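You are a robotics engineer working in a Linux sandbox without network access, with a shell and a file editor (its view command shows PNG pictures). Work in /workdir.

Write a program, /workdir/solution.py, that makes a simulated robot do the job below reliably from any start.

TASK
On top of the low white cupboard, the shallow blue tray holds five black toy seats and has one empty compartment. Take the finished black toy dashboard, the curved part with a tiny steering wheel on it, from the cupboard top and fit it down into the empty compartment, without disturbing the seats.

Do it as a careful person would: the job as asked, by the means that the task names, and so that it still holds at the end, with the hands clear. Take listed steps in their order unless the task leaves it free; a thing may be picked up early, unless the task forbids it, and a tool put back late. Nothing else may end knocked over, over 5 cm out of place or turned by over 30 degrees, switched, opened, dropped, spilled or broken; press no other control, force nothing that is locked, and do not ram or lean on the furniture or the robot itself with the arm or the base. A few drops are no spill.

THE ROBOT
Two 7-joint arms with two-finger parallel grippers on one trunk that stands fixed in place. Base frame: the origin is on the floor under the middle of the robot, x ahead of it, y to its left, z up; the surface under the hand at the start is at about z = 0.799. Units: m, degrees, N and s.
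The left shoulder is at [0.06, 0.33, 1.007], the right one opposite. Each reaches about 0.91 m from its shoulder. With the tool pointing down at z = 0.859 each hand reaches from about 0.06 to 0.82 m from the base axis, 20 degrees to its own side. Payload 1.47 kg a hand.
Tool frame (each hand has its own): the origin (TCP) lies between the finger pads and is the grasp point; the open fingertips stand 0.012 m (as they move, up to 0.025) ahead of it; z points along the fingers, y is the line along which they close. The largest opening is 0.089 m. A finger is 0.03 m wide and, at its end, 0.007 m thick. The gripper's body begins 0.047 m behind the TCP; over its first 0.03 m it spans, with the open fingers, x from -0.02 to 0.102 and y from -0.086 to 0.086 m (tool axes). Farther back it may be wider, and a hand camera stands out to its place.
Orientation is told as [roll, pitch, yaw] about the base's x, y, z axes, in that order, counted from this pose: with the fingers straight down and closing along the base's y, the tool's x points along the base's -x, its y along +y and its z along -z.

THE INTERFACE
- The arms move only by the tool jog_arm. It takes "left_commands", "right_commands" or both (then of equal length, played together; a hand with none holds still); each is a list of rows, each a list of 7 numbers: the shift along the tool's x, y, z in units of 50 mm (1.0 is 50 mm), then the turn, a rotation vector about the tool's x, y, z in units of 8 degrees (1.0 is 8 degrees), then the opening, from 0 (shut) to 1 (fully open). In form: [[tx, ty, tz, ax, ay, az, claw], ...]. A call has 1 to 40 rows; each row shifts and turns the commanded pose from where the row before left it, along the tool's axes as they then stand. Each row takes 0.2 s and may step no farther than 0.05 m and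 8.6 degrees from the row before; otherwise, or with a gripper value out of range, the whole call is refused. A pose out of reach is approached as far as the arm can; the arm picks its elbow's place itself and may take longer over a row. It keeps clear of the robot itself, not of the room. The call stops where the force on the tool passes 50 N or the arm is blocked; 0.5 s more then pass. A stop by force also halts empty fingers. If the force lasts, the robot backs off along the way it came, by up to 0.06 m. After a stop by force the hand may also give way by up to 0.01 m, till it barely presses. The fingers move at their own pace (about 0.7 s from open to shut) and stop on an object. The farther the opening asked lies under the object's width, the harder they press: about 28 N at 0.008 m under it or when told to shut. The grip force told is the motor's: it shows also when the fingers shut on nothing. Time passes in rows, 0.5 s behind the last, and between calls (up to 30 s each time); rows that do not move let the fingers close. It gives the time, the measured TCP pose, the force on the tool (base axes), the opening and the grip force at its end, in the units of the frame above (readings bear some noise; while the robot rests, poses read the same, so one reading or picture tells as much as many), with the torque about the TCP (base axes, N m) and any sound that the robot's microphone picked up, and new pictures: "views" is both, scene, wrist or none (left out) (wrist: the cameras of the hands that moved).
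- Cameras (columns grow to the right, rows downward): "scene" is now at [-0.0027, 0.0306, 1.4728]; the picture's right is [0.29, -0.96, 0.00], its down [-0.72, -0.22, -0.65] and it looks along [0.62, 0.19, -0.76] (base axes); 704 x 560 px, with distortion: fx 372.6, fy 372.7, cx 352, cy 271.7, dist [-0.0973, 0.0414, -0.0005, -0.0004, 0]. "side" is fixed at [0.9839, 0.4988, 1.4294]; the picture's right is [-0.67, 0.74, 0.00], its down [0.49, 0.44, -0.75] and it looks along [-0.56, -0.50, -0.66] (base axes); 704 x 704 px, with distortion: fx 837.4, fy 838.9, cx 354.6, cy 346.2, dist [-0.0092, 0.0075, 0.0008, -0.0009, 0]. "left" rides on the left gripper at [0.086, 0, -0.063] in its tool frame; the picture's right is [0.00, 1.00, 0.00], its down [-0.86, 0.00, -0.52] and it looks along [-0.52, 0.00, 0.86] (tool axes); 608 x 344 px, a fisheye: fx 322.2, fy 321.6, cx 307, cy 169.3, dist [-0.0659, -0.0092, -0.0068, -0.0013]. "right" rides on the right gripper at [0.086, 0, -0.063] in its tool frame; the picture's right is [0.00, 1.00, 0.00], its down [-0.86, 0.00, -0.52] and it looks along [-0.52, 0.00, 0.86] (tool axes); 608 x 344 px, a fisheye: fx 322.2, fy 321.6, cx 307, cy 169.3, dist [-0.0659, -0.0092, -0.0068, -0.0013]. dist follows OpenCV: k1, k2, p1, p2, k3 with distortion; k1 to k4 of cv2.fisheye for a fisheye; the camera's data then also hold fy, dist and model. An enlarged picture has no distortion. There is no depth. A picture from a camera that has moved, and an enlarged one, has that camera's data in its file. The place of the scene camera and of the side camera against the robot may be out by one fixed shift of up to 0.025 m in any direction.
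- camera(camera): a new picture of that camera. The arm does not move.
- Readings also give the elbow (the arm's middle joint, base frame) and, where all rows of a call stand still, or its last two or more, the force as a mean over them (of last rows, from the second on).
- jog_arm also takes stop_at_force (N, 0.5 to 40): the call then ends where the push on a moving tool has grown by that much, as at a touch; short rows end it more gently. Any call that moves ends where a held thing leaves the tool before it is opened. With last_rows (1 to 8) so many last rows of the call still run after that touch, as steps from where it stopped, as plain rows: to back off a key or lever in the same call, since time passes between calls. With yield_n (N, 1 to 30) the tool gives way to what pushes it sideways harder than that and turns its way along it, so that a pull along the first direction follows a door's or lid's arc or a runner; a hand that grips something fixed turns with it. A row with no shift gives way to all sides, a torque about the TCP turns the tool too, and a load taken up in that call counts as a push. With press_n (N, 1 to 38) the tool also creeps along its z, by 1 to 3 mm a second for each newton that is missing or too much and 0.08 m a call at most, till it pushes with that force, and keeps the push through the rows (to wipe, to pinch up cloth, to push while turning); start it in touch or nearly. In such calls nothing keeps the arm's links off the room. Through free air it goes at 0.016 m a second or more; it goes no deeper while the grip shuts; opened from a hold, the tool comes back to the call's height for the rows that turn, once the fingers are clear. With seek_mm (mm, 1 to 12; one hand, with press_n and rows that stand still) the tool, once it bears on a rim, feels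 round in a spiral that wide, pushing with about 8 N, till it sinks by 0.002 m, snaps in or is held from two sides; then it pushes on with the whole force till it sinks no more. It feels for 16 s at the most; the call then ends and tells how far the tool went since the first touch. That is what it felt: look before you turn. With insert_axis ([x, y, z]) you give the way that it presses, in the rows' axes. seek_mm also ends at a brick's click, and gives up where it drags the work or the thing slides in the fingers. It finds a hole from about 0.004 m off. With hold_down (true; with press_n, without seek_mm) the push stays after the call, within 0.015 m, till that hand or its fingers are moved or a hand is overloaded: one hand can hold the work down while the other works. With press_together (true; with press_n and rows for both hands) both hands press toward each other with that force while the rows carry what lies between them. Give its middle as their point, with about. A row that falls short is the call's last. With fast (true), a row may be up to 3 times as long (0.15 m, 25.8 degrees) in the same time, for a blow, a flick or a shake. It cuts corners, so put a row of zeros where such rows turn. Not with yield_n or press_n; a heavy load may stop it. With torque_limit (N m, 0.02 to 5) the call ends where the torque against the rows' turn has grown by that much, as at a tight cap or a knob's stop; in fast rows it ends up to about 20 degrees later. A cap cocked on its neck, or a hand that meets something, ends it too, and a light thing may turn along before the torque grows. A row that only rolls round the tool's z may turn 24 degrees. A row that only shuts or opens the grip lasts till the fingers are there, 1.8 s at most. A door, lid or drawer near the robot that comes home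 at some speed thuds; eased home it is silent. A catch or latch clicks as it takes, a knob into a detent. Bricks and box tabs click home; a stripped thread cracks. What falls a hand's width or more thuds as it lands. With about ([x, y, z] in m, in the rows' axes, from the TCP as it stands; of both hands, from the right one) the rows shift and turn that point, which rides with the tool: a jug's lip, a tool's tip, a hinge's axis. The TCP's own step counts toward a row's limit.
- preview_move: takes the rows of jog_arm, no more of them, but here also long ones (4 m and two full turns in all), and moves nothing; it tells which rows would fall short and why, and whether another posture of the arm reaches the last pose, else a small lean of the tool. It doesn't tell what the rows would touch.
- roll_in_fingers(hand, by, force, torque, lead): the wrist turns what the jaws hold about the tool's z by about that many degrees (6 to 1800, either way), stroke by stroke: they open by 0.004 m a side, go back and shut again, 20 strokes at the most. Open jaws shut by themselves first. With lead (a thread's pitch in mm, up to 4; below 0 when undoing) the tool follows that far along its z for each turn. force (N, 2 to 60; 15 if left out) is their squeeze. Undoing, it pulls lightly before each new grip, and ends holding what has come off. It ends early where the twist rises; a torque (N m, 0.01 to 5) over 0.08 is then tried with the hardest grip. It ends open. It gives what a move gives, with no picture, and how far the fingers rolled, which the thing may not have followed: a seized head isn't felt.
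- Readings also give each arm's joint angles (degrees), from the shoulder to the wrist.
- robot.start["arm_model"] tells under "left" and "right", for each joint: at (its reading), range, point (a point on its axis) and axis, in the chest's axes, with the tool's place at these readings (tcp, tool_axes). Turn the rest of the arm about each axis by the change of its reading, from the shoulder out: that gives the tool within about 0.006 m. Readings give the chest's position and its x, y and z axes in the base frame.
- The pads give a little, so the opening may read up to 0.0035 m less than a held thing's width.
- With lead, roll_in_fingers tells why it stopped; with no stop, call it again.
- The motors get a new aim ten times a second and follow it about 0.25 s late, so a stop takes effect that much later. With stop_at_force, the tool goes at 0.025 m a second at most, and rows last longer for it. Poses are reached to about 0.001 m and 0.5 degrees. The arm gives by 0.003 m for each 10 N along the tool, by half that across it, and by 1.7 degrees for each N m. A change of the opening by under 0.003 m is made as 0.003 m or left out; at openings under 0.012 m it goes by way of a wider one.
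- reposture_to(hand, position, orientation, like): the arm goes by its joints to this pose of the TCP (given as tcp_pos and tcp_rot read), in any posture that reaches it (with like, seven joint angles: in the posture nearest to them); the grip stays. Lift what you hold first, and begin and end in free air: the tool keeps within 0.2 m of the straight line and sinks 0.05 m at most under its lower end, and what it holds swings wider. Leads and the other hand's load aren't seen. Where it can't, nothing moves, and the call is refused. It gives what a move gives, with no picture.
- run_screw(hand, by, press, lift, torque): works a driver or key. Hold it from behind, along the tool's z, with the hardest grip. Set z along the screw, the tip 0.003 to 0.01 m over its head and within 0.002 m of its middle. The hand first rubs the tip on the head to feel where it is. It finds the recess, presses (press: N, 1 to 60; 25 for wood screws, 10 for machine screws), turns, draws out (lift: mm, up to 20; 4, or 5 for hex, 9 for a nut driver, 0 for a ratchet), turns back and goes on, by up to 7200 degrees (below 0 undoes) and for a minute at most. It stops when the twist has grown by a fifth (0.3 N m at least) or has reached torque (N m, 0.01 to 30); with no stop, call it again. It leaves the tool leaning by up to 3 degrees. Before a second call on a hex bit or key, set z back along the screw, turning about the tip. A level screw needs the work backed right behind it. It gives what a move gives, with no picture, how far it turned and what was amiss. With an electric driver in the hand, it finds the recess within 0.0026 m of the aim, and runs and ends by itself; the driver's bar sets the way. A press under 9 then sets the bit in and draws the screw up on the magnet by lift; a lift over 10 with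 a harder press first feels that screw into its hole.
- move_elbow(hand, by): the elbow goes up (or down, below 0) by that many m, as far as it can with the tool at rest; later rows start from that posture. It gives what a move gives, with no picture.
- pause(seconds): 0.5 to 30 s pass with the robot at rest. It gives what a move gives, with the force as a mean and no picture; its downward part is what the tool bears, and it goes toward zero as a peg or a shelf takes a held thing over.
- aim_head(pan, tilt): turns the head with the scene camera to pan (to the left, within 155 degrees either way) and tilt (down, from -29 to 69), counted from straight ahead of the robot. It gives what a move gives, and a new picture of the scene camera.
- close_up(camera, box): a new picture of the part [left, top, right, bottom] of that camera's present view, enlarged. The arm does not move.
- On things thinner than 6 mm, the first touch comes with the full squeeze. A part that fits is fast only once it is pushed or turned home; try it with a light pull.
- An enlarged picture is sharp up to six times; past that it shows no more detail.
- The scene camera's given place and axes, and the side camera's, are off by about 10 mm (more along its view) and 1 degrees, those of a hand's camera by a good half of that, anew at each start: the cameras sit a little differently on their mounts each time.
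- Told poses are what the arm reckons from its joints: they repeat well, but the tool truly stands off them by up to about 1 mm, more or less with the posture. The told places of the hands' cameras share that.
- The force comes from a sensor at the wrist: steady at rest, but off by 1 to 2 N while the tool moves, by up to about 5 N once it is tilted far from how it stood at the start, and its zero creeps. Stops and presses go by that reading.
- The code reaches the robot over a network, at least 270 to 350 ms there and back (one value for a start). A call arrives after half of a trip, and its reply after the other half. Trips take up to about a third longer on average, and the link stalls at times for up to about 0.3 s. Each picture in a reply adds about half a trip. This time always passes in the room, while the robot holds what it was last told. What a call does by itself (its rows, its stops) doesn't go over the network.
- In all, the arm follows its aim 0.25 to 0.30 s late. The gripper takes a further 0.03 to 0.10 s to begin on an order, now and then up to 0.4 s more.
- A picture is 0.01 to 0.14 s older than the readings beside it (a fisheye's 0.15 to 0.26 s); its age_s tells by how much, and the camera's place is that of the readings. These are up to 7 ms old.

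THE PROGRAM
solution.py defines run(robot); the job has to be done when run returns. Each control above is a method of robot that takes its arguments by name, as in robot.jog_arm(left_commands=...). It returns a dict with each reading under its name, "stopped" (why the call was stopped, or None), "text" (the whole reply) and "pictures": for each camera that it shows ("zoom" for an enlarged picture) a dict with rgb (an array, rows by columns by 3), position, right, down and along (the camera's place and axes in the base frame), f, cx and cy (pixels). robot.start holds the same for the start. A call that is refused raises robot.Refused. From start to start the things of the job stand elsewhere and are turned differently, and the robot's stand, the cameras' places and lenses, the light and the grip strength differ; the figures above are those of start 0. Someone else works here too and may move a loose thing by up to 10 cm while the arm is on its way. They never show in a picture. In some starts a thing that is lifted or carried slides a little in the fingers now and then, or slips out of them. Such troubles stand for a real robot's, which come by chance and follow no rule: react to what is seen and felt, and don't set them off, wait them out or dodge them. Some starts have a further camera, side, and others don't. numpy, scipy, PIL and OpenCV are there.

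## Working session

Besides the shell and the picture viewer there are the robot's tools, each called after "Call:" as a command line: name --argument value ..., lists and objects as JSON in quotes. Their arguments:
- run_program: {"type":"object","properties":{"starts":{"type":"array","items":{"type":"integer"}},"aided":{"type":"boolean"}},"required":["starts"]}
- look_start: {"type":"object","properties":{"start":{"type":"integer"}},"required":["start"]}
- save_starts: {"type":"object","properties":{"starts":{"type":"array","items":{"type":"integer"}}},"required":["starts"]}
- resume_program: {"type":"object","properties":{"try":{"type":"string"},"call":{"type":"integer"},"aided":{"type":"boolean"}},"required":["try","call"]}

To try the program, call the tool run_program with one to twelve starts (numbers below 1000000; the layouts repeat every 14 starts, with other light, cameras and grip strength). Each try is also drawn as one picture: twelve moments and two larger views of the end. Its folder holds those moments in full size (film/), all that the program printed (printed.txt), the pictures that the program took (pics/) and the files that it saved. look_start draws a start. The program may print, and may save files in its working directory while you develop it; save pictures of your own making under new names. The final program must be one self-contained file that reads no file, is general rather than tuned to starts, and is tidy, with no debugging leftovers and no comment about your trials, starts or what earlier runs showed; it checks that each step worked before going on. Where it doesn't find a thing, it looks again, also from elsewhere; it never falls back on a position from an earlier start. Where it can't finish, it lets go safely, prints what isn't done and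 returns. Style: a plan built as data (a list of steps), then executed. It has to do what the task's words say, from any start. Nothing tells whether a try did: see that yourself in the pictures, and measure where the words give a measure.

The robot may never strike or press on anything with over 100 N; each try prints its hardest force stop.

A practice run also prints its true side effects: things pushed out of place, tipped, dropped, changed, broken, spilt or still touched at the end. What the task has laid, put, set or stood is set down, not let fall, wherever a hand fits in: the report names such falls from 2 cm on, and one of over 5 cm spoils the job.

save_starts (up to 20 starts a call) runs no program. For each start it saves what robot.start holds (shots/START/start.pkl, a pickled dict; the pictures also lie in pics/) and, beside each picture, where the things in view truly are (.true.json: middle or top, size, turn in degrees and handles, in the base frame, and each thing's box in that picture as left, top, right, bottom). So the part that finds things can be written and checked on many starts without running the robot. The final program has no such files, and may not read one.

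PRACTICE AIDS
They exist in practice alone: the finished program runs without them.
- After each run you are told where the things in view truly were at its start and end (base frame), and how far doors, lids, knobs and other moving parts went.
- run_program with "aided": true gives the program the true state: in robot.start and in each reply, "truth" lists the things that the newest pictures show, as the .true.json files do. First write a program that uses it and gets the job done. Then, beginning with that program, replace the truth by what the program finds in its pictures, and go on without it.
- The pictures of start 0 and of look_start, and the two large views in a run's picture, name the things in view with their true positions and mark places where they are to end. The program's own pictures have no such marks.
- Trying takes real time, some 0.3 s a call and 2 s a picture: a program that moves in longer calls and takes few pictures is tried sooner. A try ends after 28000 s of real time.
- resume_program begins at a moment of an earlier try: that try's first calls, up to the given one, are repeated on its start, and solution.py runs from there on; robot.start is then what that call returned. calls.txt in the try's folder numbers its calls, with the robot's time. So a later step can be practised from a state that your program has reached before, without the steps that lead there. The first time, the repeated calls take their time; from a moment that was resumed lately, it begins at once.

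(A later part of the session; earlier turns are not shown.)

```bash
cd /workdir; ls; ls src dev keep; wc -l src/*.py solution.py; cat dev/build.sh; cat dev/hook.py
```

```text
dev
keep
log.txt
pics
runs
shots
solution.py
src
start0
viz
dev:
base.py
brief.sh
build.sh
cal.pkl
cases
clr.py
feats.pkl
he4.npy
hook.py
hull.pkl
kin.py
lib.py
mk_tr.py
mkset.py
mkset2.py
model.pkl
model.py
pics.py
recon.py
recon2.py
recon3.py
recon4.py
set.pkl
sheet.py
sheet2.py
show.py
show2.py
sum.sh
t_all.py
t_cal.py
t_cal2.py
t_cal3.py
t_cal4.py
t_cal5.py
t_cal6.py
t_cal7.py
t_cem.py
t_chan.py
t_col.py
t_dash.py
t_fing.py
t_fing2.py
t_force.py
t_head.py
t_hung.py
t_last.py
t_lies.py
t_mask.py
t_near.py
t_off.py
t_one.py
t_plan.py
t_push.py
t_q.py
t_seed.py
t_sel.py
t_sel2.py
t_sel3.py
t_sel4.py
t_seq.py
t_tr.py
t_tr2.py
t_tr3.py
t_tr4.py
t_tr5.py
t_tr6.py
t_tr7.py
t_tr8.py
t_tr9.py
t_tray.py
t_trf.py
t_up.py
t_var.py
t_wide.py
t_wide2.py
t_zc.py
trays.pkl
var_mask.pkl
var_plain.pkl
wide0.pkl
wide1.pkl
x_drop.py
x_feel.py
x_gentle.py
x_resume.py
x_slip.py

keep:
collect007.py
v2
v3
v4
v5

src:
a_geometry.py
b_vision.py
c_hand.py
d_planner.py
e_job.py
   178 src/a_geometry.py
   417 src/b_vision.py
   140 src/c_hand.py
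   121 src/d_planner.py
   311 src/e_job.py
  1245 solution.py
  2412 total
#!/bin/bash
# usage: build.sh [extra files...]
cd /workdir; cat src/[a-e]_*.py "$@" > solution.py; python3 -c "import solution" && wc -l solution.py


# ---- development hook (not part of the final program)
import pickle, time, traceback
np.set_printoptions(precision=1, suppress=True, linewidth=220)
LOG = open('log.txt', 'w'); FITS = []; STATE = dict(truth={}, job=None, step='')
def log(*a): print(*a, file=LOG, flush=True)
def fmt(p): return f"{p[:3,3]*1e3} {Rotation.from_matrix(p[:3,:3]).as_euler('xyz',degrees=True)}"
def true_part():
    d = STATE['truth'].get('finished toy dashboard')
    return None if d is None else (d['centre'], d['yaw'], d['tilt'])
class Spy:
    def __init__(s, r): s.r = r; s.start = r.start; s.Refused = r.Refused; s.note(r.start)
    def note(s, o):
        for t in o.get('truth', []) or []: STATE['truth'][t['name']] = t
    def __getattr__(s, name):
        def call(**kw):
            o = getattr(s.r, name)(**kw); s.note(o)
            if name == 'preview_move': log('  preview', o['text'][:300].replace('\n', ' '))
            elif name == 'pause': log('  pause', o['left_force'], np.array(o['left_tcp_pos'])*1e3)
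            elif name in ('jog_arm', 'reposture_to'):
                log(f"  {name[:3]} t={o['clock']} n={len(kw.get('left_commands', []))} {np.array(o['left_tcp_pos'])*1e3} q={np.round(o['left_joint angles']).astype(int)} e={np.round(np.array(o['left_elbow'])*1e3).astype(int)} w={o['left_gripper_width']*1e3:.1f} g={o['left_gripper_force']} F={o['left_force']}", o['stopped'] or '', *[l for l in o['text'].split('\n') if 'sound' in l.lower() or 'heard' in l.lower()])
            return o
        return call
def _pack(v): return (v.picture, inverse(v.told)@v.pose, v.tool, v.opening)
def _note(views, tray, guess, p, s, faint=False):
    log(f"  fit {'tray' if tray else 'faint' if faint else 'part'} s={s:.2f} {fmt(p)} d={fmt(inverse(guess)@p)}", '' if tray else true_part())
    FITS.append(dict(step=STATE['step'], views=[_pack(v) for v in views], tray=tray, guess=guess, pose=p, support=s, truth=true_part(), traypose=STATE['job'].tray, cell=STATE['job'].room and STATE['job'].room.cell))
_fit_pose, _fit_faint = fit_pose, fit_faint
def fit_pose(views, shape, guess, spread, reaches):
    p, s = _fit_pose(views, shape, guess, spread, reaches)
    if (views[0].picture.get('model') != 'fisheye') != (shape is TRAY): _note(views, shape is TRAY, guess, p, s)
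    return p, s
def fit_faint(views, guess, spread):
    p, s = _fit_faint(views, guess, spread); j = STATE['job']
    if len(views) == 1: _note(views, False, guess, p, s, True); log('    off placing', fmt(inverse(j.tray @ j.placing) @ j.hand.pose), 'in cell', footprint(inverse(j.tray @ j.room.cell) @ p)[0]*1e3, 'depth %.1f' % ((j.tray[2,3]+RIM-lowest(p))*1e3))
    else: STATE.setdefault('all', []).append((p, s, guess))
    return p, s
_find_on_tray = find_on_tray
def find_on_tray(views, room):
    cell = room.tray @ room.cell
    STATE['all'] = []; t = time.time(); p = _find_on_tray(views, room); A = STATE['all']
    k = [i for i, a in enumerate(A) if a[0] is p]; k = k[0] if k else int(np.argmax([a[1] for a in A]))
    _note(views, False, A[k][2], A[k][0], A[k][1], True); FITS[-1]['guesses'] = None
    log('    found' if p is not None else '    NONE', k, 'cpu %.1f' % (time.time()-t), 'in cell', fmt(inverse(cell) @ A[k][0]), 'tray', fmt(room.tray))
    return p
_best_grip = best_grip
def best_grip(room, hand, part):
    t = time.time(); g = _best_grip(room, hand, part)
    if g is not None:
        pl = best_placing(room, hand, lie_of(part), inverse(g))[1]
        log(f"  grip head={np.degrees(np.arctan2(g[1,2],g[0,2])):.0f} pitch={np.degrees(np.arccos(-g[2,2])):.0f} pickhead={np.degrees(np.arctan2((part@g)[1,2],(part@g)[0,2])):.0f} clear={room.clearance(moved(part@g,HAND_AT_PICK))*1e3:.1f} reach={hand.spare_reach(part@g)*1e3:.0f} | placehead={np.degrees(np.arctan2(pl[1,2],pl[0,2])):.0f} clear={room.clearance(moved(pl,HAND_AT_PLACE))*1e3:.1f} reach={hand.spare_reach(pl)*1e3:.0f} cpu={time.time()-t:.1f}")
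    return g
_push_stroke = push_stroke
def push_stroke(room, hand, part, way):
    t = time.time(); m, r = _push_stroke(room, hand, part, way); log('  push', way*1e3, r and (round(float(m),1), fmt(r[0]), (r[1]-r[0])[:2,3]*1e3, round(float(moved(r[0],HAND_SHUT)[:,2].min()-room.top)*1e3,1)), f'cpu={time.time()-t:.1f}'); return m, r
def wrap(f):
    def g(job):
        STATE['job'] = job; STATE['step'] = f.__name__; log(f.__name__)
        try: getattr(job, f.__name__)()
        except Setback as e: log('  SETBACK', e); raise
    g.__name__ = f.__name__; g.__doc__ = f.__doc__
    return g
_w = {}
PLAN = [s._replace(action=wrap(s.action)) for s in PLAN]
_run = run
def run(robot):
    try: _run(Spy(robot))
    except Exception: log(traceback.format_exc()); raise
    finally:
        j = STATE['job']
        pickle.dump(dict(fits=FITS, views=[_pack(v) for v in j.views], tray=j.tray, cell=j.room and j.room.cell), open('fits.pkl', 'wb'))
def next_case(name, cases):
    "each try takes the next case of a list"
    import os
    for i in range(1000):
        try: os.close(os.open(f'/workdir/dev/cases/{name}_{i}', os.O_CREAT | os.O_EXCL)); return cases[i % len(cases)]
        except FileExistsError: pass
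```

```bash
cd /workdir; cat src/a_*.py src/b_*.py
```

```text
"""Fit the toy dashboard into the empty compartment of the blue tray.

The left hand takes the dashboard by its two ends, carries it low over the cupboard top, lowers it
into the mouth of the compartment and lets it settle. Everything is measured with the cameras, by
fitting the outlines of the tray and of the dashboard to the pictures.

Lengths are in metres and angles in degrees. A pose is a 4 x 4 matrix. A shape is a list of convex
pieces, each given by its corners.
"""
import collections
import contextlib
import functools
import itertools

import cv2
import numpy as np
from scipy.ndimage import (binary_closing, binary_dilation, binary_erosion, binary_fill_holes, binary_opening,
                           distance_transform_edt, gaussian_filter1d, map_coordinates)
from scipy.spatial import ConvexHull
from scipy.spatial.transform import Rotation

MM = 0.001
NOMINAL_TOP = 0.7995                                  # height of the cupboard top
WORK_MIDDLE, WORK_HALF_SIZE = (0.65, 0.0), (0.5, 0.7)  # the area in front of the robot that is searched


# ---------------------------------------------------------------------------------------- poses

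def frame(position=(0, 0, 0), axes=np.eye(3)):
    pose = np.eye(4)
    pose[:3, :3], pose[:3, 3] = axes, position
    return pose


def shift(x=0.0, y=0.0, z=0.0):
    return frame((x, y, z))


def turn(axes, angles):
    return frame(axes=Rotation.from_euler(axes, angles, degrees=True).as_matrix())


def nudge(step):
    """The pose for a shift in mm and a rotation vector in degrees."""
    return frame(np.multiply(step[:3], MM), cv2.Rodrigues(np.radians(step[3:6]))[0])


def inverse(pose):
    return np.linalg.inv(pose)


def moved(pose, points):
    return np.asarray(points) @ pose[:3, :3].T + pose[:3, 3]


def unit(vector):
    return np.divide(vector, np.linalg.norm(vector))


def rotation_vector(pose):
    return Rotation.from_matrix(pose[:3, :3]).as_rotvec(degrees=True)


def difference(a, b):
    """The distance and the angle between two poses."""
    return np.linalg.norm(a[:3, 3] - b[:3, 3]), np.linalg.norm(rotation_vector(inverse(a) @ b))


def near(a, b, distance, angle):
    return all(np.less(difference(a, b), (distance, angle)))


def at_height_of(other, pose):
    return shift(z=other[2, 3] - pose[2, 3]) @ pose


def between(a, b, step=0.02, swing=5.0):
    """Evenly spaced poses on the straight way from a to b, without a."""
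    distance, angle = difference(a, b)
    count = int(max(distance / step, angle / swing)) + 1
    spin = rotation_vector(inverse(a) @ b)
    return [shift(*(b - a)[:3, 3] * t) @ a @ nudge([0, 0, 0, *spin * t]) for t in np.arange(1, count + 1) / count]


# --------------------------------------------------------------------------------------- shapes

def box(xs, ys, zs):
    return list(itertools.product(xs, ys, zs))


def dashboard_shape():
    """Lying on its feet and tab: x runs toward the hook, y toward the tab, z up from the surface."""
    half = 25.6
    top = [(half * t, 10.1 - 8.5 * t * t, z) for t in (-1, -.8, -.55, -.28, 0, .28, .55, .8, 1) for z in (6.6, 7.7)]
    face = [(side * x, y, z) for side in (-1, 1) for x, y, z in ((half, -7, 7.6), (15.4, -7, 8.5), (half, -6.8, -1.5))]
    hood = box((-20.5, -3.9), [-7], [7.5]) + box((-15.5, -7.9), [-8.4], (8.4, 10.4)) + [(-12.1, 5, 8)]
    tab = box((-4.3, 4.3), (8, 19.5), (5.6, 7))
    console = box((-3.6, 3.6), (-8.6, -6.5), (-4.7, 7.1))
    wheel = [(-12.1 + 5.6 * np.cos(a), y, 2.2 + 5.6 * np.sin(a)) for a in np.arange(12) * np.pi / 6 for y in (-13.7, -12.9)]
    column = box((-13.8, -10.4), (-13.3, -7), (0.5, 3.9))
    hook = [(x, y, z) for z in (5.5, 6.9)
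            for x, y in ((half, -5.3), (28.2, -5.6), (29.6, -4.8), (30.2, -2.8), (29.7, -1.2), (half, -4.1))]
    feet = [[(side * x, y, z) for x in (half - 1, half)
             for y, z in ((-2.8, -3.8), (-1.8, -3.8), (-7.1, -1.5), (-7.1, 6.6), (1.6, 6.6))] for side in (-1, 1)]
    resting = shift(z=2.8 * MM) @ turn("x", -24)
    return [moved(resting, np.array(piece) * MM) for piece in [top + face, hood, tab, console, wheel, column, hook, *feet]]


def fingertip(opening):
    """How far the fingertips stand ahead of the TCP; they move on an arc."""
    return -0.0299 + np.sqrt(0.055 ** 2 - (opening / 2 - 0.009) ** 2)


def on_both_fingers(pieces, opening):
    return [(np.array(piece) * MM + (0, opening / 2, fingertip(opening))) * (1, side, 1) for piece in pieces for side in (-1, 1)]


def pad_shape(opening):
    return on_both_fingers([box((-14.7, 14.7), (0, 7.7), (-38, -1))], opening)


def link_shape(opening):
    stem = box((-9, 9), (3, 13), (-48, -8))
    link = [(x, y, z) for x in (-9, 9) for y, z in ((13, -36), (28, -48), (39, -58), (47, -73), (45, -80), (24, -104), (0, -48))]
    return on_both_fingers([stem, link], opening)


def hand_shape(opening):
    """Fingers, gripper body, cable plug and wrist, in the tool frame."""
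    body = box((-22, 22), (-51, 51), [-47]) + box((-37, 37), (-51, 51), [-150])
    plug = box((-53, -30), (-18, 18), (-118, -80))
    wrist = [(50 * np.cos(a), 50 * np.sin(a), z) for a in np.arange(8) * np.pi / 4 for z in (-300, -170)]
    return pad_shape(opening) + link_shape(opening) + [np.array(piece) * MM for piece in (body, plug, wrist)]


def skin(shape, spacing=0.008):
    """Points along the edges of a shape."""
    points = []
    for piece in shape:
        edges = {tuple(sorted(edge)) for face in ConvexHull(piece).simplices for edge in itertools.combinations(face, 2)}
        points += [np.linspace(piece[i], piece[j], int(np.linalg.norm(piece[i] - piece[j]) / spacing) + 2) for i, j in edges]
    return np.unique(np.vstack(points).round(4), axis=0)


DASHBOARD = dashboard_shape()
DASHBOARD_CORNERS, DASHBOARD_SKIN = np.vstack(DASHBOARD), skin(DASHBOARD, 2 * MM)

# A way for the dashboard to lie: its pose on a level surface; the point midway between the spots
# where the pads then hold its ends; its width there; the yaws against it at which they may close.
Lie = collections.namedtuple("Lie", "pose contact width skews")
UPRIGHT = Lie(np.eye(4), (0.0023, 0.001, 0.0095), 0.0555, (0, -7, -13))
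UPTURNED = Lie(shift(z=0.0118) @ turn("xy", [208, 3]), (-0.0003, 0.005, 0.0105), 0.0512, (0,))

# The tray's frame lies under its middle, with x along its length.
RIM, FLOOR = 0.016, 0.002
TRAY_HALF_SIZE, CELL_HALF_SIZE = np.array([0.094, 0.042]), np.array([0.030, 0.0195])
TRAY = [np.array(box(*np.outer(TRAY_HALF_SIZE, (-1, 1)), (0, RIM - MM)))]
CELLS = [shift(x, y, FLOOR) for x in (-0.062, 0, 0.062) for y in (-0.0205, 0.0205)]


def lie_of(part):
    return UPRIGHT if part[2, 2] > 0 else UPTURNED


def footprint(part):
    """The middle and the half size of the dashboard's outline from above."""
    corners = moved(part, DASHBOARD_CORNERS)[:, :2]
    return (corners.min(axis=0) + corners.max(axis=0)) / 2, np.ptp(corners, axis=0) / 2


def lowest(part):
    return moved(part, DASHBOARD_CORNERS)[:, 2].min()


def outside(pose, half_size, points):
    """How far points lie outside a level oblong, seen from above; negative within it."""
    return (np.abs(moved(inverse(pose), points)[..., :2]) - half_size).max(axis=-1)


# ------------------------------------------------------------------------------------- pictures

class View:
    """A picture with its camera. Flat coordinates are those of an ideal camera of focal length 1.

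    The mount corrects the camera's told pose. For the hand camera, the tool's pose and the opening
    tell where the fingers block the view.
    """

    def __init__(self, picture, mount=np.eye(4), tool=None, opening=0.0):
        self.picture, self.tool, self.opening = picture, tool, opening
        self.rgb = picture["rgb"].astype(np.float32)
        self.told = told_pose(picture)
        self.set_mount(mount)

    def set_mount(self, mount, with_pads=True):
        self.pose, self.blocked = self.told @ mount, []
        if self.tool is not None:
            fingers = link_shape(self.opening) + (pad_shape(self.opening) if with_pads else [])
            self.blocked = [ConvexHull(self.flatten(moved(self.tool, piece))) for piece in fingers]

    def light(self):
        return cv2.GaussianBlur((self.rgb[..., 0] / 255) ** 1.6, (0, 0), 0.8)

    def warm_light(self):
        """A brightness in which blue counts as dark, so that the tray stands out from its own shadow."""
        colours = balanced(self.rgb)
        return cv2.GaussianBlur(np.clip(2 * colours[..., 0] - colours[..., 2] + 0.15, 0, 2), (0, 0), 0.8)

    def edges(self):
        """At each pixel the direction of the edge there, with its angle doubled so that its sense does not matter."""
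        smooth = cv2.GaussianBlur(self.rgb, (0, 0), 1.5)
        across, down = cv2.Sobel(smooth, -1, 1, 0), cv2.Sobel(smooth, -1, 0, 1)
        doubled = np.dstack([(across ** 2 - down ** 2).sum(axis=-1), (2 * across * down).sum(axis=-1)])
        energy = (across ** 2 + down ** 2).sum(axis=-1, keepdims=True)
        return doubled / (energy + 3 * np.median(energy) + 1)

    def flatten(self, points):
        return flatten(moved(inverse(self.pose), points))

    def pixels(self, flat):
        picture = self.picture
        radius = np.linalg.norm(flat, axis=-1, keepdims=True) + 1e-9
        if picture.get("model") == "fisheye":
            angle = np.arctan(radius)
            flat = flat * angle / radius * np.polyval([*picture["dist"][::-1], 1], angle ** 2)
        elif picture.get("dist") is not None:
            flat = flat * np.polyval([picture["dist"][1], picture["dist"][0], 1], radius ** 2)
        return flat * (picture["f"], picture.get("fy", picture["f"])) + (picture["cx"], picture["cy"]) - 0.5

    def sample(self, image, flat):
        """An image's values at a 2-D array of flat points; NaN outside the picture."""
        return cv2.remap(image, self.pixels(flat).astype(np.float32), None, cv2.INTER_LINEAR, borderValue=[np.nan] * 4)

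    def top_down(self, points):
        """The colours at a 2-D array of points in the room; NaN where they are not in view."""
        flat = self.flatten(points)
        colours = self.sample(self.rgb, flat)
        colours[covered(self.blocked, flat, 0.02) | (np.linalg.norm(flat, axis=-1) > 1.4)] = np.nan
        return colours


def told_pose(picture):
    axes = np.stack([picture["right"], picture["down"], picture["along"]], axis=1)
    return frame(picture["position"], Rotation.from_matrix(axes).as_matrix())


def flatten(points):
    return points[..., :2] / np.maximum(points[..., 2:], 0.005)


def covered(hulls, points, margin=0.0):
    inside = np.zeros(points.shape[:-1], bool)
    for hull in hulls:
        inside |= (points @ hull.equations[:, :-1].T + hull.equations[:, -1]).max(axis=-1) < margin
    return inside


def grid(centre, half_x, half_y, spacing):
    """A level grid of points round a centre; rows run along x and columns along y."""
    x, y = np.meshgrid(np.arange(-half_x, half_x, spacing), np.arange(-half_y, half_y, spacing), indexing="ij")
    return np.stack([x, y, 0 * x], axis=-1) + centre


def balanced(colours):
    """Colours relative to the white of the cupboard top, which is the brightest large area."""
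    seen = colours[np.isfinite(colours[..., 0])]
    if len(seen) == 0:
        return colours
    light = seen.min(axis=1)
    return colours / np.median(seen[light >= np.percentile(light, 75)], axis=0)


def saturation(colours):
    return 1 - colours.min(axis=-1) / (colours.max(axis=-1) + 1e-6)


def darkness(colours):
    return np.clip((0.75 - colours[..., 0]) / 0.35, 0, 1)


def search(evidence, points, shape, border):
    """Where a shape, with a clear border round it, best covers a map of evidence.

    Gives the best (score, pose) for each yaw, the best first; a score of 1 is a perfect match.
    """
    spacing = points[1, 0, 0] - points[0, 0, 0]
    half = int((np.linalg.norm(np.vstack(shape), axis=1).max() + border) / spacing) + 1
    found = []
    for yaw in range(0, 360, 6):
        blank = np.ones((2 * half + 1, 2 * half + 1), np.uint8)
        for piece in shape:
            corners = moved(turn("z", yaw), piece)[:, 1::-1] / spacing + half
            cv2.fillConvexPoly(blank, cv2.convexHull(np.round(corners * 16).astype(np.int32)), 0, shift=4)
        distance = distance_transform_edt(blank) * spacing
        inside, ring = distance == 0, (distance > 0) & (distance <= border)
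        scores = cv2.filter2D(evidence.astype(np.float32), -1, inside / inside.sum() - ring / ring.sum())
        best = np.unravel_index(scores.argmax(), scores.shape)
        found.append((scores[best], shift(*points[best][:2]) @ turn("z", yaw)))
    return sorted(found, key=lambda match: -match[0])


def outline(in_camera, shape, blocked):
    """Points of a shape that lie on its unhidden outline, and the outward directions in the picture."""
    hulls = [ConvexHull(flatten(moved(in_camera, piece))) for piece in shape]
    corners = np.vstack(shape)
    spacing = np.ptp(corners, axis=0).max() / 60 / moved(in_camera, corners)[:, 2].mean()
    points, normals = [], []
    for piece, hull in zip(shape, hulls):
        for (i, j), line in zip(hull.simplices, hull.equations):
            count = min(round(np.linalg.norm(hull.points[i] - hull.points[j]) / spacing), 100)
            points += [piece[i] + (piece[j] - piece[i]) * (k + 0.5) / count for k in range(count)]
            normals += [line[:2]] * count
    points, normals = np.reshape(points, (-1, 3)), np.reshape(normals, (-1, 2))
    flat = flatten(moved(in_camera, points))
    shown = ~covered(hulls, flat + normals * spacing / 3) & ~covered(blocked, flat, 0.015)
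    return points[shown], normals[shown]


def match_edges(view, in_camera, shape, reach):
    """For each outline point, the strongest step from dark to light within reach across the outline."""
    points, normals = outline(in_camera, shape, view.blocked)
    if len(points) == 0:
        return points, normals, normals, np.zeros(0)
    placed = moved(in_camera, points)
    offsets = np.linspace(-1, 1, 41) * reach / np.maximum(placed[:, 2:], 0.005)
    flat = flatten(placed)[:, None] + normals[:, None] * offsets[..., None]
    profiles = view.sample(view.warm_light if shape is TRAY else view.light, flat)
    seen = np.isfinite(profiles).all(axis=1)
    profiles, flat = profiles[seen], flat[seen]
    best = gaussian_filter1d(profiles, 1.5, axis=1, order=1, mode="nearest").argmax(axis=1)
    rows = np.arange(len(best))
    inner, outer = profiles[rows, np.maximum(best - 8, 0)], profiles[rows, np.minimum(best + 8, 40)]
    return points[seen], normals[seen], flat[rows, best], (outer - inner) / (outer + inner + 0.02)


def fit_outlines(sights, spread, reaches):
    """Fit unknowns so that the outlines of shapes meet the edges in pictures.

    A sight is (view, shape, in_camera), where in_camera(unknowns) is the shape's pose in that camera.
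    The spread tells how far from zero each unknown may be expected. Edges are sought within each
    reach (mm) in turn. Gives the unknowns and the share of the outlines that is borne out.
    """
    unknowns, prior = np.zeros(len(spread)), 1 / np.square(spread)

    def misses(values):
        errors = []
        for (_, _, in_camera), (points, normals, edges, _) in zip(sights, matches):
            placed = moved(in_camera(values), points)
            errors.append(((flatten(placed) - edges) * normals).sum(axis=1) * placed[:, 2] / MM)
        return np.concatenate(errors)

    for reach in reaches:
        matches = [match_edges(view, in_camera(unknowns), shape, reach * MM) for view, shape, in_camera in sights]
        trust = np.clip(np.concatenate([match[3] for match in matches]) / 0.15 - 0.5, 0, 1)
        if trust.sum() < 20:
            return unknowns, 0.0
        for _ in range(3):
            errors = misses(unknowns)
            slopes = np.stack([misses(unknowns + step) - errors for step in np.eye(len(spread)) * 0.01], axis=1) / 0.01
            weights = trust / (1 + (errors / (0.25 * reach)) ** 2)
            unknowns = unknowns - np.linalg.solve(slopes.T * weights @ slopes + np.diag(prior),
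                                                  slopes.T * weights @ errors + prior * unknowns)
    return unknowns, np.mean(trust * (np.abs(misses(unknowns)) < 0.4 * reaches[-1]))


def fit_pose(views, shape, guess, spread, reaches):
    """Refine a shape's pose; spread is in mm and degrees along and about its own axes."""
    sights = [(view, shape, lambda step, start=inverse(view.pose) @ guess: start @ nudge(step)) for view in views]
    step, support = fit_outlines(sights, spread, reaches)
    return guess @ nudge(step), support


def best_fit(fits):
    return max(fits, key=lambda fit: fit[1])


def fit_faint(views, guess, spread):
    """The dashboard's pose and support before the shaded tray, where its edges are faint and of either sense.

    Poses are drawn at random, ever closer round the best so far, and scored by the edges under their outlines.
    """
    random, best = np.random.default_rng(0), np.zeros((1, 6))
    for blur, size in ((4.5, 1), (4.5, 1), (3, 0.6), (3, 0.4), (1.5, 0.3), (1.5, 0.2), (0.5, 0.1), (0.5, 0.06)):
        steps = np.vstack([best, random.choice(best, 1000) + random.normal(size=(1000, 6)) * spread * size])
        turns, support = Rotation.from_rotvec(steps[:, 3:], degrees=True).as_matrix(), 0
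        for view in views:
            in_camera = inverse(view.pose) @ guess
            points, normals = outline(in_camera @ nudge(best[0]), DASHBOARD, view.blocked)
            flat = flatten(moved(in_camera, points @ turns.transpose(0, 2, 1) + steps[:, None, :3] * MM))
            seen = np.nan_to_num(view.sample(cv2.GaussianBlur(view.edges, (0, 0), blur), flat))
            wanted = np.c_[normals[:, 0] ** 2 - normals[:, 1] ** 2, 2 * normals[:, 0] * normals[:, 1]]
            support = support + (seen * wanted).sum(axis=-1).mean(axis=-1) / len(views)
        order = np.argsort(0.01 * np.square(steps / spread).mean(axis=1) - support)
        best = steps[order[:25]]
    return guess @ nudge(best[0]), support[order[0]]


def find_tray(view):
    """The tray's rough pose from one picture: a blue oblong of its size on white ground. None if there is none."""
    spacing, found = 0.003, []
    points = grid((*WORK_MIDDLE, NOMINAL_TOP + RIM / 2), *WORK_HALF_SIZE, spacing)
    colours = balanced(view.top_down(points))
    blue = colours[..., 2] - colours[..., :2].mean(axis=-1) > 0.17 * colours[..., 2] + 0.01
    blue = binary_opening(binary_fill_holes(binary_closing(blue)), iterations=2)
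    for contour in cv2.findContours(blue.astype(np.uint8), cv2.RETR_EXTERNAL, cv2.CHAIN_APPROX_SIMPLE)[0]:
        corners = cv2.boxPoints(cv2.minAreaRect(contour))
        width, length = sorted(np.diff(corners[:3, ::-1], axis=0) * spacing, key=np.linalg.norm)
        if 0.16 < np.linalg.norm(length) < 0.23 and 0.065 < np.linalg.norm(width) < 0.14:
            oblong = cv2.fillConvexPoly(np.zeros(blue.shape, np.uint8), corners.astype(np.int32), 1) > 0
            ground = colours[binary_dilation(oblong, iterations=5) & ~oblong].min(axis=-1) > 0.6
            pose = shift(*points[oblong].mean(axis=0)[:2], NOMINAL_TOP) @ turn("z", np.degrees(np.arctan2(length[1], length[0])))
            found.append((blue[oblong].mean() * ground.mean(), pose))
    score, pose = max(found, key=lambda match: match[0], default=(0, None))
    return pose if score > 0.6 else None


def calibrate(views, tray):
    """How the hand camera truly sits on its mount, and the tray's pose, from several views of the tray.

    The tray alone brings the camera close. The finger pads have the last word, as they tie it to the hand.
    """
    def camera(unknowns, view):
        return inverse(view.told @ mount @ nudge(unknowns))

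    def tray_pose(unknowns):
        return tray @ nudge([*unknowns[6:9], 0, 0, unknowns[9]])

    on_tray = [(view, TRAY, lambda u, view=view: camera(u, view) @ tray_pose(u)) for view in views]
    on_pads = [(view, pad_shape(view.opening), lambda u, view=view: camera(u, view) @ view.tool) for view in views]
    mount = np.eye(4)
    stages = (on_tray, [30, 20, 12, 8, 5]), (on_tray + on_pads, [10, 8, 6, 4, 3, 3]), (on_pads, [4, 3, 2, 1.5, 1])
    for sights, reaches in stages:
        for view in views:
            view.set_mount(mount, with_pads=sights is on_tray)
        unknowns = fit_outlines(sights, [6, 6, 6, 1, 1, 1, 20, 20, 0.5, 5], reaches)[0]
        mount, tray = mount @ nudge(unknowns), tray_pose(unknowns)
    for view in views:
        view.set_mount(mount)
    return mount, tray


def fit_tray(views, guess):
    """Refine the level tray's pose. Its height is left free, as the hand is not quite where it is told to be."""
    reaches = [10, 5, 3, 2, 2] if len(views) == 1 else [15, 10, 6, 4, 4]
    return fit_pose(views, TRAY, guess, [10, 10, 3, 0.001, 0.001, 3], reaches)


def blueness(view, points):
    colours = np.nan_to_num(view.top_down(points))
    return colours[..., 2] - colours[..., 0]


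def find_empty_cell(view, tray):
    """The compartment whose middle looks clearly the bluest, as no seat hides its floor; or None."""
    blue = [blueness(view, moved(tray @ cell, grid((0, 0, 0.008), 0.016, 0.008, MM))).mean() for cell in CELLS]
    return CELLS[np.argmax(blue)] if max(blue) > 1.3 * sorted(blue)[-2] else None


def same_cell(room, tray):
    """The compartment that an earlier map has as the empty one, for a new pose of the tray."""
    return min(CELLS, key=lambda cell: np.linalg.norm(tray[:3, :3] @ cell[:3, 3] - room.tray[:3, :3] @ room.cell[:3, 3]))


def discount_tray(view, tray):
    """Bring an enlarged view into line with the tray, and blank the edges that the tray accounts for."""
    seen = fit_pose([view], TRAY, tray, [4, 4, 0.001, 0.001, 0.001, 1], [5, 3, 1.5])[0]
    view.pose = tray @ inverse(seen) @ view.pose
    thickness = int(0.0012 * view.picture["f"] / difference(view.pose, tray)[0]) + 1
    hollow = box(*np.outer(CELL_HALF_SIZE, (-1, 1)), (0, RIM - FLOOR))
    for corners in TRAY + [moved(cell, hollow) for cell in CELLS]:
        for a, b in itertools.combinations(corners, 2):
            if np.count_nonzero(a - b) == 1:
                cv2.line(view.edges, *view.pixels(view.flatten(moved(tray, [a, b]))).round().astype(int).tolist(), 0, thickness)


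def find_on_tray(views, room):
    """The dashboard's pose in or by the empty compartment, however it is tipped; or None.

    It must show its outline, hide both the tray's blue and the top's white, and sink into neither.
    """
    def greyness(points):
        """From 0 where the tray or the top shows at some points to 1 where neither does."""
        shades = [(view.top_down(points)[..., 0] < 0.7 * np.percentile(view.rgb[..., 0], 90))
                  * np.clip(1 - blueness(view, points) / max(np.percentile(blueness(view, mouth), 85), 1), 0, 1) for view in views]
        return np.mean(shades, axis=0)

    def merit(part, support):
        sunk = -min(room.tray_clearance(moved(part, DASHBOARD_SKIN)) + MM, lowest(part) - room.top + MM, 0)
        return support + 0.3 * greyness(moved(part, core)).mean() - 0.02 * sunk / MM

    for view in views:
        discount_tray(view, room.tray)
    cell = room.tray @ room.cell
    mouth = moved(cell, grid((0, 0, RIM - FLOOR), *CELL_HALF_SIZE + 0.003, MM))
    core = 0.7 * skin(DASHBOARD[:1], 0.004)[None] + 0.3 * DASHBOARD[0].mean(axis=0)
    points = grid(cell[:3, 3] + (0, 0, 0.01), 0.075, 0.075, 0.0015)
    unseated = (room.off_tray(points) > 0) | (outside(cell, CELL_HALF_SIZE, points) < 0.006)
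    blot = search(greyness(points) * unseated, points, DASHBOARD, 0.007)[0][1]
    tips, fits = [(0, 15), (0, -15)] + [(roll, 0) for roll in range(0, 360, 30)], []
    for spot, flip, tip in itertools.product((cell, blot), (0, 180), tips):
        guess = spot @ turn("xyz", [*tip, flip])
        guess = shift(*spot[:2, 3] - footprint(guess)[0], cell[2, 3] - lowest(guess)) @ guess
        part, support = fit_faint(views, guess, [4, 5, 3, 12, 8, 8])
        fits.append((part, merit(part, support)))
    part, best = best_fit(fits)
    return part if best > 0.5 else None


def find_dashboard(view, room, centre, half_size):
    """The pose of the dashboard where it lies on the cupboard top near a centre, and its support."""
    points = grid((centre[0], centre[1], room.top + 0.007), half_size, half_size, half_size / 100)
    evidence = np.nan_to_num(darkness(balanced(view.top_down(points)))) * room.is_open(points)
    matches = search(evidence, points, DASHBOARD, 0.007)
    if matches[0][0] < 0.3:
        return None, 0.0
    best = shift(z=room.top) @ matches[0][1]
    guesses = [best @ turn("z", yaw) @ lie.pose for yaw in (0, 180) for lie in (UPRIGHT, UPTURNED)]
    return best_fit(fit_lying([view], guess, [6, 4, 2.5, 1.5]) for guess in guesses)


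def fit_lying(views, guess, reaches):
    """Refine the pose of the dashboard where it lies on a level surface."""
    lie = lie_of(guess).pose
    level, support = fit_pose(views, [moved(lie, piece) for piece in DASHBOARD], guess @ inverse(lie),
                              [10, 10, 0.001, 0.001, 0.001, 15], reaches)
    return level @ lie, support


class Room:
    """What stands on the cupboard top: wherever no view shows the bare top, something stands.

    The tray and the yellow dish are low; anything else counts as tall.
    """

    STEP = 0.002
    LOW, TALL, OVERHANG = 0.021, 0.13, 0.005

    def __init__(self, views, tray, cell, part=None):
        """The dashboard, if its pose is given, is left out."""
        self.tray, self.cell = tray, cell
        self.points = grid((*WORK_MIDDLE, self.top), *WORK_HALF_SIZE, self.STEP)
        white = bare = yellow = np.zeros(self.points.shape[:2], bool)
        for view in views:
            colours = cv2.GaussianBlur(balanced(view.top_down(self.points)), (3, 3), 0.6)
            light, tint = colours.min(axis=-1), saturation(colours)
            white = white | (light > 0.75) & (tint < 0.08)
            bare = bare | (light > 0.6) & (tint < 0.2)
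            yellow = yellow | (colours[..., 2] < 0.6 * colours[..., 0]) & (colours[..., 1] > 0.25)
        _, labels, stats, _ = cv2.connectedComponentsWithStats(binary_opening(white, iterations=6).astype(np.uint8))
        largest = labels == 1 + stats[1:, cv2.CC_STAT_AREA].argmax()
        corners = cv2.boxPoints(cv2.minAreaRect(cv2.findNonZero(largest.astype(np.uint8))))
        surface = cv2.fillConvexPoly(np.zeros(largest.shape, np.uint8), corners.astype(np.int32), 1) > 0
        taken = binary_opening(binary_erosion(surface, iterations=8) & ~bare, iterations=2)
        dish = binary_dilation(binary_opening(yellow & taken, iterations=4), iterations=8)
        taken &= self.off_tray(self.points) > 0.012
        if part is not None:
            taken &= ~covered([ConvexHull(moved(part, DASHBOARD_CORNERS)[:, :2])], self.points[..., :2], 0.012)
        self.to_edge, self.to_low = self.distances(~surface), self.distances(taken)
        self.to_tall = self.distances(binary_opening(taken & ~dish, np.ones((6, 6)))) - self.OVERHANG

    @property
    def top(self):
        return self.tray[2, 3]

    def distances(self, mask):
        if not mask.any():
            return np.ones(mask.shape)
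        return (distance_transform_edt(~mask) - distance_transform_edt(mask) + mask - 0.5) * self.STEP

    def at(self, layer, points):
        index = (points[..., :2] - self.points[0, 0, :2]) / self.STEP
        return map_coordinates(layer, np.moveaxis(index, -1, 0), order=1, mode="nearest")

    def off_tray(self, points):
        return outside(self.tray, TRAY_HALF_SIZE, points)

    def is_open(self, points):
        return (self.at(self.to_edge, points) > 0) & (self.off_tray(points) > 0)

    def bare_around(self, points):
        """How far the bare top extends round the spots under some points."""
        return np.min([self.at(self.to_edge, points), self.at(self.to_low, points), self.off_tray(points)])

    def tray_clearance(self, points):
        """The least distance from some points to the tray, in which only the empty compartment is hollow."""
        in_cell = -outside(self.tray @ self.cell, CELL_HALF_SIZE, points)
        return np.max([self.off_tray(points), in_cell, points[..., 2] - self.tray[2, 3] - RIM], axis=0).min(axis=-1)

    def clearance(self, points):
        """The least distance from some points to the other things that stand about."""
        layers = (self.to_low, self.LOW), (self.to_tall, self.TALL)
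        return min(np.maximum(self.at(layer, points), points[..., 2] - self.top - height).min() for layer, height in layers)
```

```bash
cd /workdir; cat src/c_*.py src/d_*.py
```

```text
# ---------------------------------------------------------------------------------------- robot

class Setback(Exception):
    """A step did not work."""


FULL_OPENING = 0.089
CLEAR_HEIGHT, ALOFT_HEIGHT = 0.17, 0.28  # above the cupboard top: for straight moves, and for swings
TOOL_AT_ZERO = np.diag([-1.0, 1.0, -1.0, 1.0])
CAMERA_IN_TOOL = shift(0.086, 0, -0.063) @ turn("xyz", [-31.1, 0, 90])


def tool_pose(reading, side):
    return shift(*reading[f"{side}_tcp_pos"]) @ turn("xyz", reading[f"{side}_tcp_rot"]) @ TOOL_AT_ZERO


def chest_pose(reading):
    return frame(reading["chest position"], np.transpose(reading["chest axes"]))


def pose_arguments(pose):
    angles = Rotation.from_matrix((pose @ TOOL_AT_ZERO)[:3, :3]).as_euler("xyz", degrees=True)
    return {"position": pose[:3, 3].tolist(), "orientation": angles.tolist()}


class Hand:
    """The left hand and its camera."""

    POSTURES = ([-55, 40, 65, 110, -40, 50, 0], [0, 0, 0, 110, 0, 55, 0])  # elbow out, elbow up

    def __init__(self, robot):
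        self.robot, self.asked_opening, self.last_look = robot, FULL_OPENING, None
        self.mount = np.eye(4)      # corrects the camera's told pose
        self.offset = np.zeros(3)   # from the hand's told place to its place as the pictures tell it
        self.take(robot.start)
        joints = moved(chest_pose(robot.start), robot.start["arm_model"]["left"]["point"])
        self.shoulder, elbow, wrist = joints[[0, 3, 5]]
        self.arm_length = np.linalg.norm(elbow - self.shoulder) + np.linalg.norm(wrist - elbow)
        self.wrist_in_tool = moved(inverse(self.pose), wrist)

    def spare_reach(self, tool):
        """How much farther than to this pose the arm could stretch."""
        shoulder, wrist = moved(inverse(tool), self.shoulder), self.wrist_in_tool
        return self.arm_length - np.hypot(np.hypot(*shoulder[:2]) - np.hypot(*wrist[:2]), shoulder[2] - wrist[2])

    def bearing(self, point):
        """The direction from the shoulder to a point."""
        return np.degrees(np.arctan2(point[1] - self.shoulder[1], point[0] - self.shoulder[0]))

    def rows(self, path, step, swing):
        poses = [self.pose]
        for goal in path:
            poses += between(poses[-1], goal, step, swing)
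        steps = [inverse(a) @ b for a, b in zip(poses, poses[1:] + poses[-1:])]
        return [[*(s[:3, 3] / 0.05).tolist(), *(rotation_vector(s) / 8).tolist(), self.asked_opening / FULL_OPENING] for s in steps]

    def can_follow(self, path):
        return "every row is in reach" in self.robot.preview_move(left_commands=self.rows(path, 0.3, 45))["text"]

    def jog(self, path, step=0.04, swing=8.0, touch=None):
        """Go through some poses in straight lines; with touch, stop at that many newtons."""
        rows = self.rows(path, step, swing)
        guard = {"stop_at_force": touch} if touch else {}
        for first in range(0, len(rows), 40):
            self.take(self.robot.jog_arm(left_commands=rows[first:first + 40], **guard))

    def move(self, *path, **manner):
        self.jog(path, **manner)
        if not near(self.pose, path[-1], 0.004, 2):
            raise Setback("the hand fell short of its goal")

    def rise_to(self, height):
        if self.pose[2, 3] < height - MM:
            self.jog([shift(z=height - self.pose[2, 3]) @ self.pose])

    def aloft(self, pose):
        """The pose lifted high above all things and drawn in to within easy reach."""
        out = (pose[:3, 3] - self.shoulder)[:2]
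        return shift(*unit(out) * min(0.6 - np.linalg.norm(out), 0), NOMINAL_TOP + ALOFT_HEIGHT - pose[2, 3]) @ pose

    def reposture(self, pose, like=POSTURES[0]):
        """Take a fresh posture above a pose. The tool may swing wide and sink meanwhile, so it is lifted first."""
        self.rise_to(NOMINAL_TOP + CLEAR_HEIGHT)
        self.jog([self.aloft(self.pose)])
        self.take(self.robot.reposture_to(hand="left", like=list(like), **pose_arguments(self.aloft(pose))))

    def line_up(self, path):
        """Hover over the start of a path, in a posture from which the arm can go the whole way."""
        hover = shift(z=CLEAR_HEIGHT - 0.02) @ path[0]
        for like in self.POSTURES:
            self.reposture(hover, like)
            if self.can_follow([hover, *path]):
                self.move(hover)
                return
        raise Setback("the arm cannot go the whole way")

    def set_opening(self, opening):
        self.asked_opening = min(opening, FULL_OPENING)
        self.take(self.robot.jog_arm(left_commands=[[0, 0, 0, 0, 0, 0, self.asked_opening / FULL_OPENING]] * 3))

    def upward_force(self):
        return self.robot.pause(seconds=0.5)["left_force"][2]

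    def take(self, reply):
        self.pose = shift(*self.offset) @ tool_pose(reply, "left")
        self.opening, self.squeeze = reply["left_gripper_width"], reply["left_gripper_force"]
        if reply["stopped"]:
            raise Setback(f"the arm stopped: {reply['stopped']}")

    def aim(self, target, distance, tilt=0.0, roll=0.0):
        """Point the camera roughly at a target, tilted away from the shoulder, changing posture if need be."""
        camera = shift(*target) @ turn("ZY", [self.bearing(target), 180 - tilt]) @ turn("z", roll - 90) @ shift(z=-distance)
        goal = camera @ inverse(CAMERA_IN_TOOL)
        self.rise_to(NOMINAL_TOP + CLEAR_HEIGHT)
        self.jog([goal])
        if not near(self.pose, goal, 0.03, 12):
            self.reposture(goal)
            self.jog([goal])

    def look(self):
        self.last_look = self.view(self.robot.camera(camera="left"), "left")
        return self.last_look

    def zoom(self, part, margin):
        """An enlarged picture of the dashboard at this pose and of a margin round it."""
        view, in_camera = self.last_look, inverse(self.pose @ CAMERA_IN_TOOL @ self.mount) @ part
        middle = view.pixels(flatten(moved(in_camera, DASHBOARD_CORNERS.mean(axis=0))))
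        size = np.array(view.rgb.shape[1::-1])
        half = np.minimum(max(view.picture["f"] * (0.03 + margin) / in_camera[2, 3], 50), size / 2)
        middle = np.clip(middle, half, size - half)
        corners = np.r_[middle - half, middle + half].round().astype(int).tolist()
        return self.view(self.robot.close_up(camera="left", box=corners), "zoom")

    def view(self, reply, name):
        """A picture also gives the freshest reading of the hand's pose."""
        pose = told_pose(reply["pictures"][name]) @ inverse(CAMERA_IN_TOOL)
        self.pose, self.offset = pose, self.offset + (pose - self.pose)[:3, 3]
        return View(reply["pictures"][name], self.mount, self.pose, self.opening)


# ------------------------------------------------------------------------------------- planning

PICK_OPENING, RELEASE_GAIN = 0.072, 0.006
BITE = 0.006        # how far the pads reach down past the spots where they hold the dashboard
RIM_GAP = 0.0024    # from the pads' outline to the tray's rim as they let go
CARRY_LIFT = 0.026
HAND_AT_PICK, HAND_AT_PLACE = skin(hand_shape(PICK_OPENING)), skin(hand_shape(UPRIGHT.width + RELEASE_GAIN))
HAND_SHUT, PADS_SHUT = skin(hand_shape(0)), skin(pad_shape(0), MM)


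def leaning(heading, pitch, opening):
    """The tool with the fingers leaning toward a heading, the camera above them and their lowest corners at the origin."""
    return turn("ZYX", [heading, -pitch, 180]) @ shift(0.015, 0, -fingertip(opening))


def grip_pose(lie, heading, pitch):
    """The tool in the dashboard's frame, with one corner of each pad beside an end."""
    corner = shift(-BITE / np.tan(np.radians(2 * pitch)), 0, -BITE)
    return inverse(lie.pose) @ shift(*lie.contact) @ turn("z", heading) @ corner @ leaning(0, pitch, lie.width)


def pose_merit(hand, tool, clearance):
    """How well a tool pose keeps clear of things and within reach; minus infinity if it does not."""
    reach = hand.spare_reach(tool)
    twist = (np.degrees(np.arctan2(tool[1, 2], tool[0, 2])) - hand.bearing(tool[:3, 3]) + 180) % 360 - 180
    if clearance < 0 or reach < 0.01 or abs(twist) > 115:
        return -np.inf
    return 0.6 * min(clearance / MM, 12) + 0.1 * min(reach / MM, 50) - 0.03 * max(abs(twist) - 70, 0)


def best_of(options):
    """Of some (merit, choice) pairs the best; the choice is None if none will do."""
    return max([(-np.inf, None), *options], key=lambda option: option[0])


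def best_placing(room, hand, lie, held):
    """The merit and the tool pose for letting go into the empty compartment of a dashboard held so.

    The dashboard has the most play when it lies a little askew, so several yaws are weighed.
    """
    options, pads = [], np.vstack(pad_shape(lie.width))
    for flip, yaw in itertools.product((0, 180), range(-22, 23, 2)):
        part = turn("z", flip + yaw) @ lie.pose
        middle, half_size = footprint(part)
        play = (CELL_HALF_SIZE - half_size).min()
        tool = room.tray @ room.cell @ shift(*-middle) @ part @ inverse(held)
        fall = room.tray[2, 3] + RIM + RIM_GAP - moved(tool, pads)[:, 2].min()
        tool = shift(z=fall) @ tool
        if play > MM and fall < 0.018:
            options.append((pose_merit(hand, tool, room.clearance(moved(tool, HAND_AT_PLACE))) + 4 * play / MM, tool))
    return best_of(options)


def best_grip(room, hand, part):
    """The grip that best suits both the dashboard's place and the compartment, or None."""
    options, lie = [], lie_of(part)
    for side, skew, pitch in itertools.product((90, -90), lie.skews, (35, 42, 49, 55)):
        grip = grip_pose(lie, side + skew, pitch)
        points = moved(part @ grip, HAND_AT_PICK)
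        merit = pose_merit(hand, part @ grip, min(room.clearance(points), room.tray_clearance(points) - MM))
        merit += best_placing(room, hand, lie, inverse(grip))[0]
        options.append((merit - 0.2 * abs(skew) - 0.03 * abs(pitch - 42), grip))
    return best_of(options)[1]


def staging_pose(room, placing, held):
    """A pose short of the compartment, at carrying height, with the held dashboard over the bare top."""
    tool = shift(z=room.top + CARRY_LIFT - lowest(placing @ held)) @ placing
    poses = [shift(*-unit(tool[:2, 2]) * distance) @ tool for distance in np.arange(0.04, 0.15, 0.005)]
    return max(poses, key=lambda pose: min(room.bare_around(moved(pose @ held, DASHBOARD_CORNERS)), 0.02))


def carry_route(room, start, goal, held):
    """Poses from start to goal that keep the hand clear and the dashboard over the bare top."""
    def margin(poses):
        return min(min(room.clearance(moved(pose, HAND_AT_PLACE)) - 0.004,
                       room.bare_around(moved(pose @ held, DASHBOARD_CORNERS))) for pose in poses)

    spin = rotation_vector(inverse(start) @ goal)
    middle = shift(*(goal - start)[:3, 3] / 2) @ start
    detours = sorted(itertools.product(np.arange(-2, 3) * 0.05, repeat=2), key=np.linalg.norm)
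    wanted, routes = min(0.004, margin([start, goal]) - MM), []
    for detour, share in itertools.product(detours, (0.5, 0, 1)):
        via = shift(*detour) @ middle @ nudge([0, 0, 0, *spin * share])
        routes.append((margin(between(start, via) + between(via, goal)), [via, goal]))
        if routes[-1][0] >= wanted:
            break
    return best_of(routes)[1]


def ways_clear(room, part):
    """The level shifts of the dashboard that leave it the most room."""
    ways = [turn("z", yaw)[:2, 0] * 0.03 for yaw in range(0, 360, 30)]
    return sorted(ways, key=lambda way: -room.bare_around(moved(shift(*way) @ part, DASHBOARD_CORNERS)))[:5]


def push_stroke(room, hand, part, way):
    """The merit and the first and last tool pose for pushing the dashboard some way with the shut fingers.

    The fingers skim the rim, or dip below it for a better hold; the stroke then ends short of the next wall.
    A steep leading face is best, as one that overhangs pins the dashboard to the tray and drags both.
    """
    points, along = moved(part, DASHBOARD_SKIN), unit([*way, 0])
    pads, advances, options = [ConvexHull(np.vstack(pad_shape(0)))], np.arange(-0.06, 0.06, MM)[:, None, None] * along, []
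    manners = (8, 12, 14.5, 16.5), range(-24, 25, 8), range(-60, 61, 20), (25, 50)
    for height, offset, heading, pitch in itertools.product(*manners):
        spot = footprint(part)[0] + np.array([-along[1], along[0]]) * offset * MM
        tool = shift(*spot, room.top + height * MM) @ leaning(hand.bearing(spot) + heading, pitch, 0)
        touched = covered(pads, moved(inverse(tool), points - advances[:80]))
        meet = touched.any(axis=1).argmax()
        hold = (points[touched[:meet + 4].any(axis=0), 2].max(initial=0) - room.top) / MM - height
        ahead = advances[max(meet - 3, 0):meet + round(np.linalg.norm(way) / MM) + 1]
        free = ahead[np.minimum.accumulate(room.tray_clearance(moved(tool, PADS_SHUT) + ahead)) > 0.7 * MM, 0]
        if hold > 0 and len(free) > 5:
            stroke = [shift(*free[0]) @ tool, shift(*free[-1]) @ tool]
            merit = min(pose_merit(hand, pose, room.clearance(moved(pose, HAND_SHUT))) for pose in stroke)
            overhang = max(-face[2] * (face @ along) / np.hypot(*face[:2]) for face in (tool[:3, 2], -tool[:3, 0]))
            merit += 4 * min(hold, 3) + 12 * len(free) / len(ahead) - 10 * overhang - 0.15 * abs(offset)
            options.append((merit, stroke))
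    return best_of(options)
```

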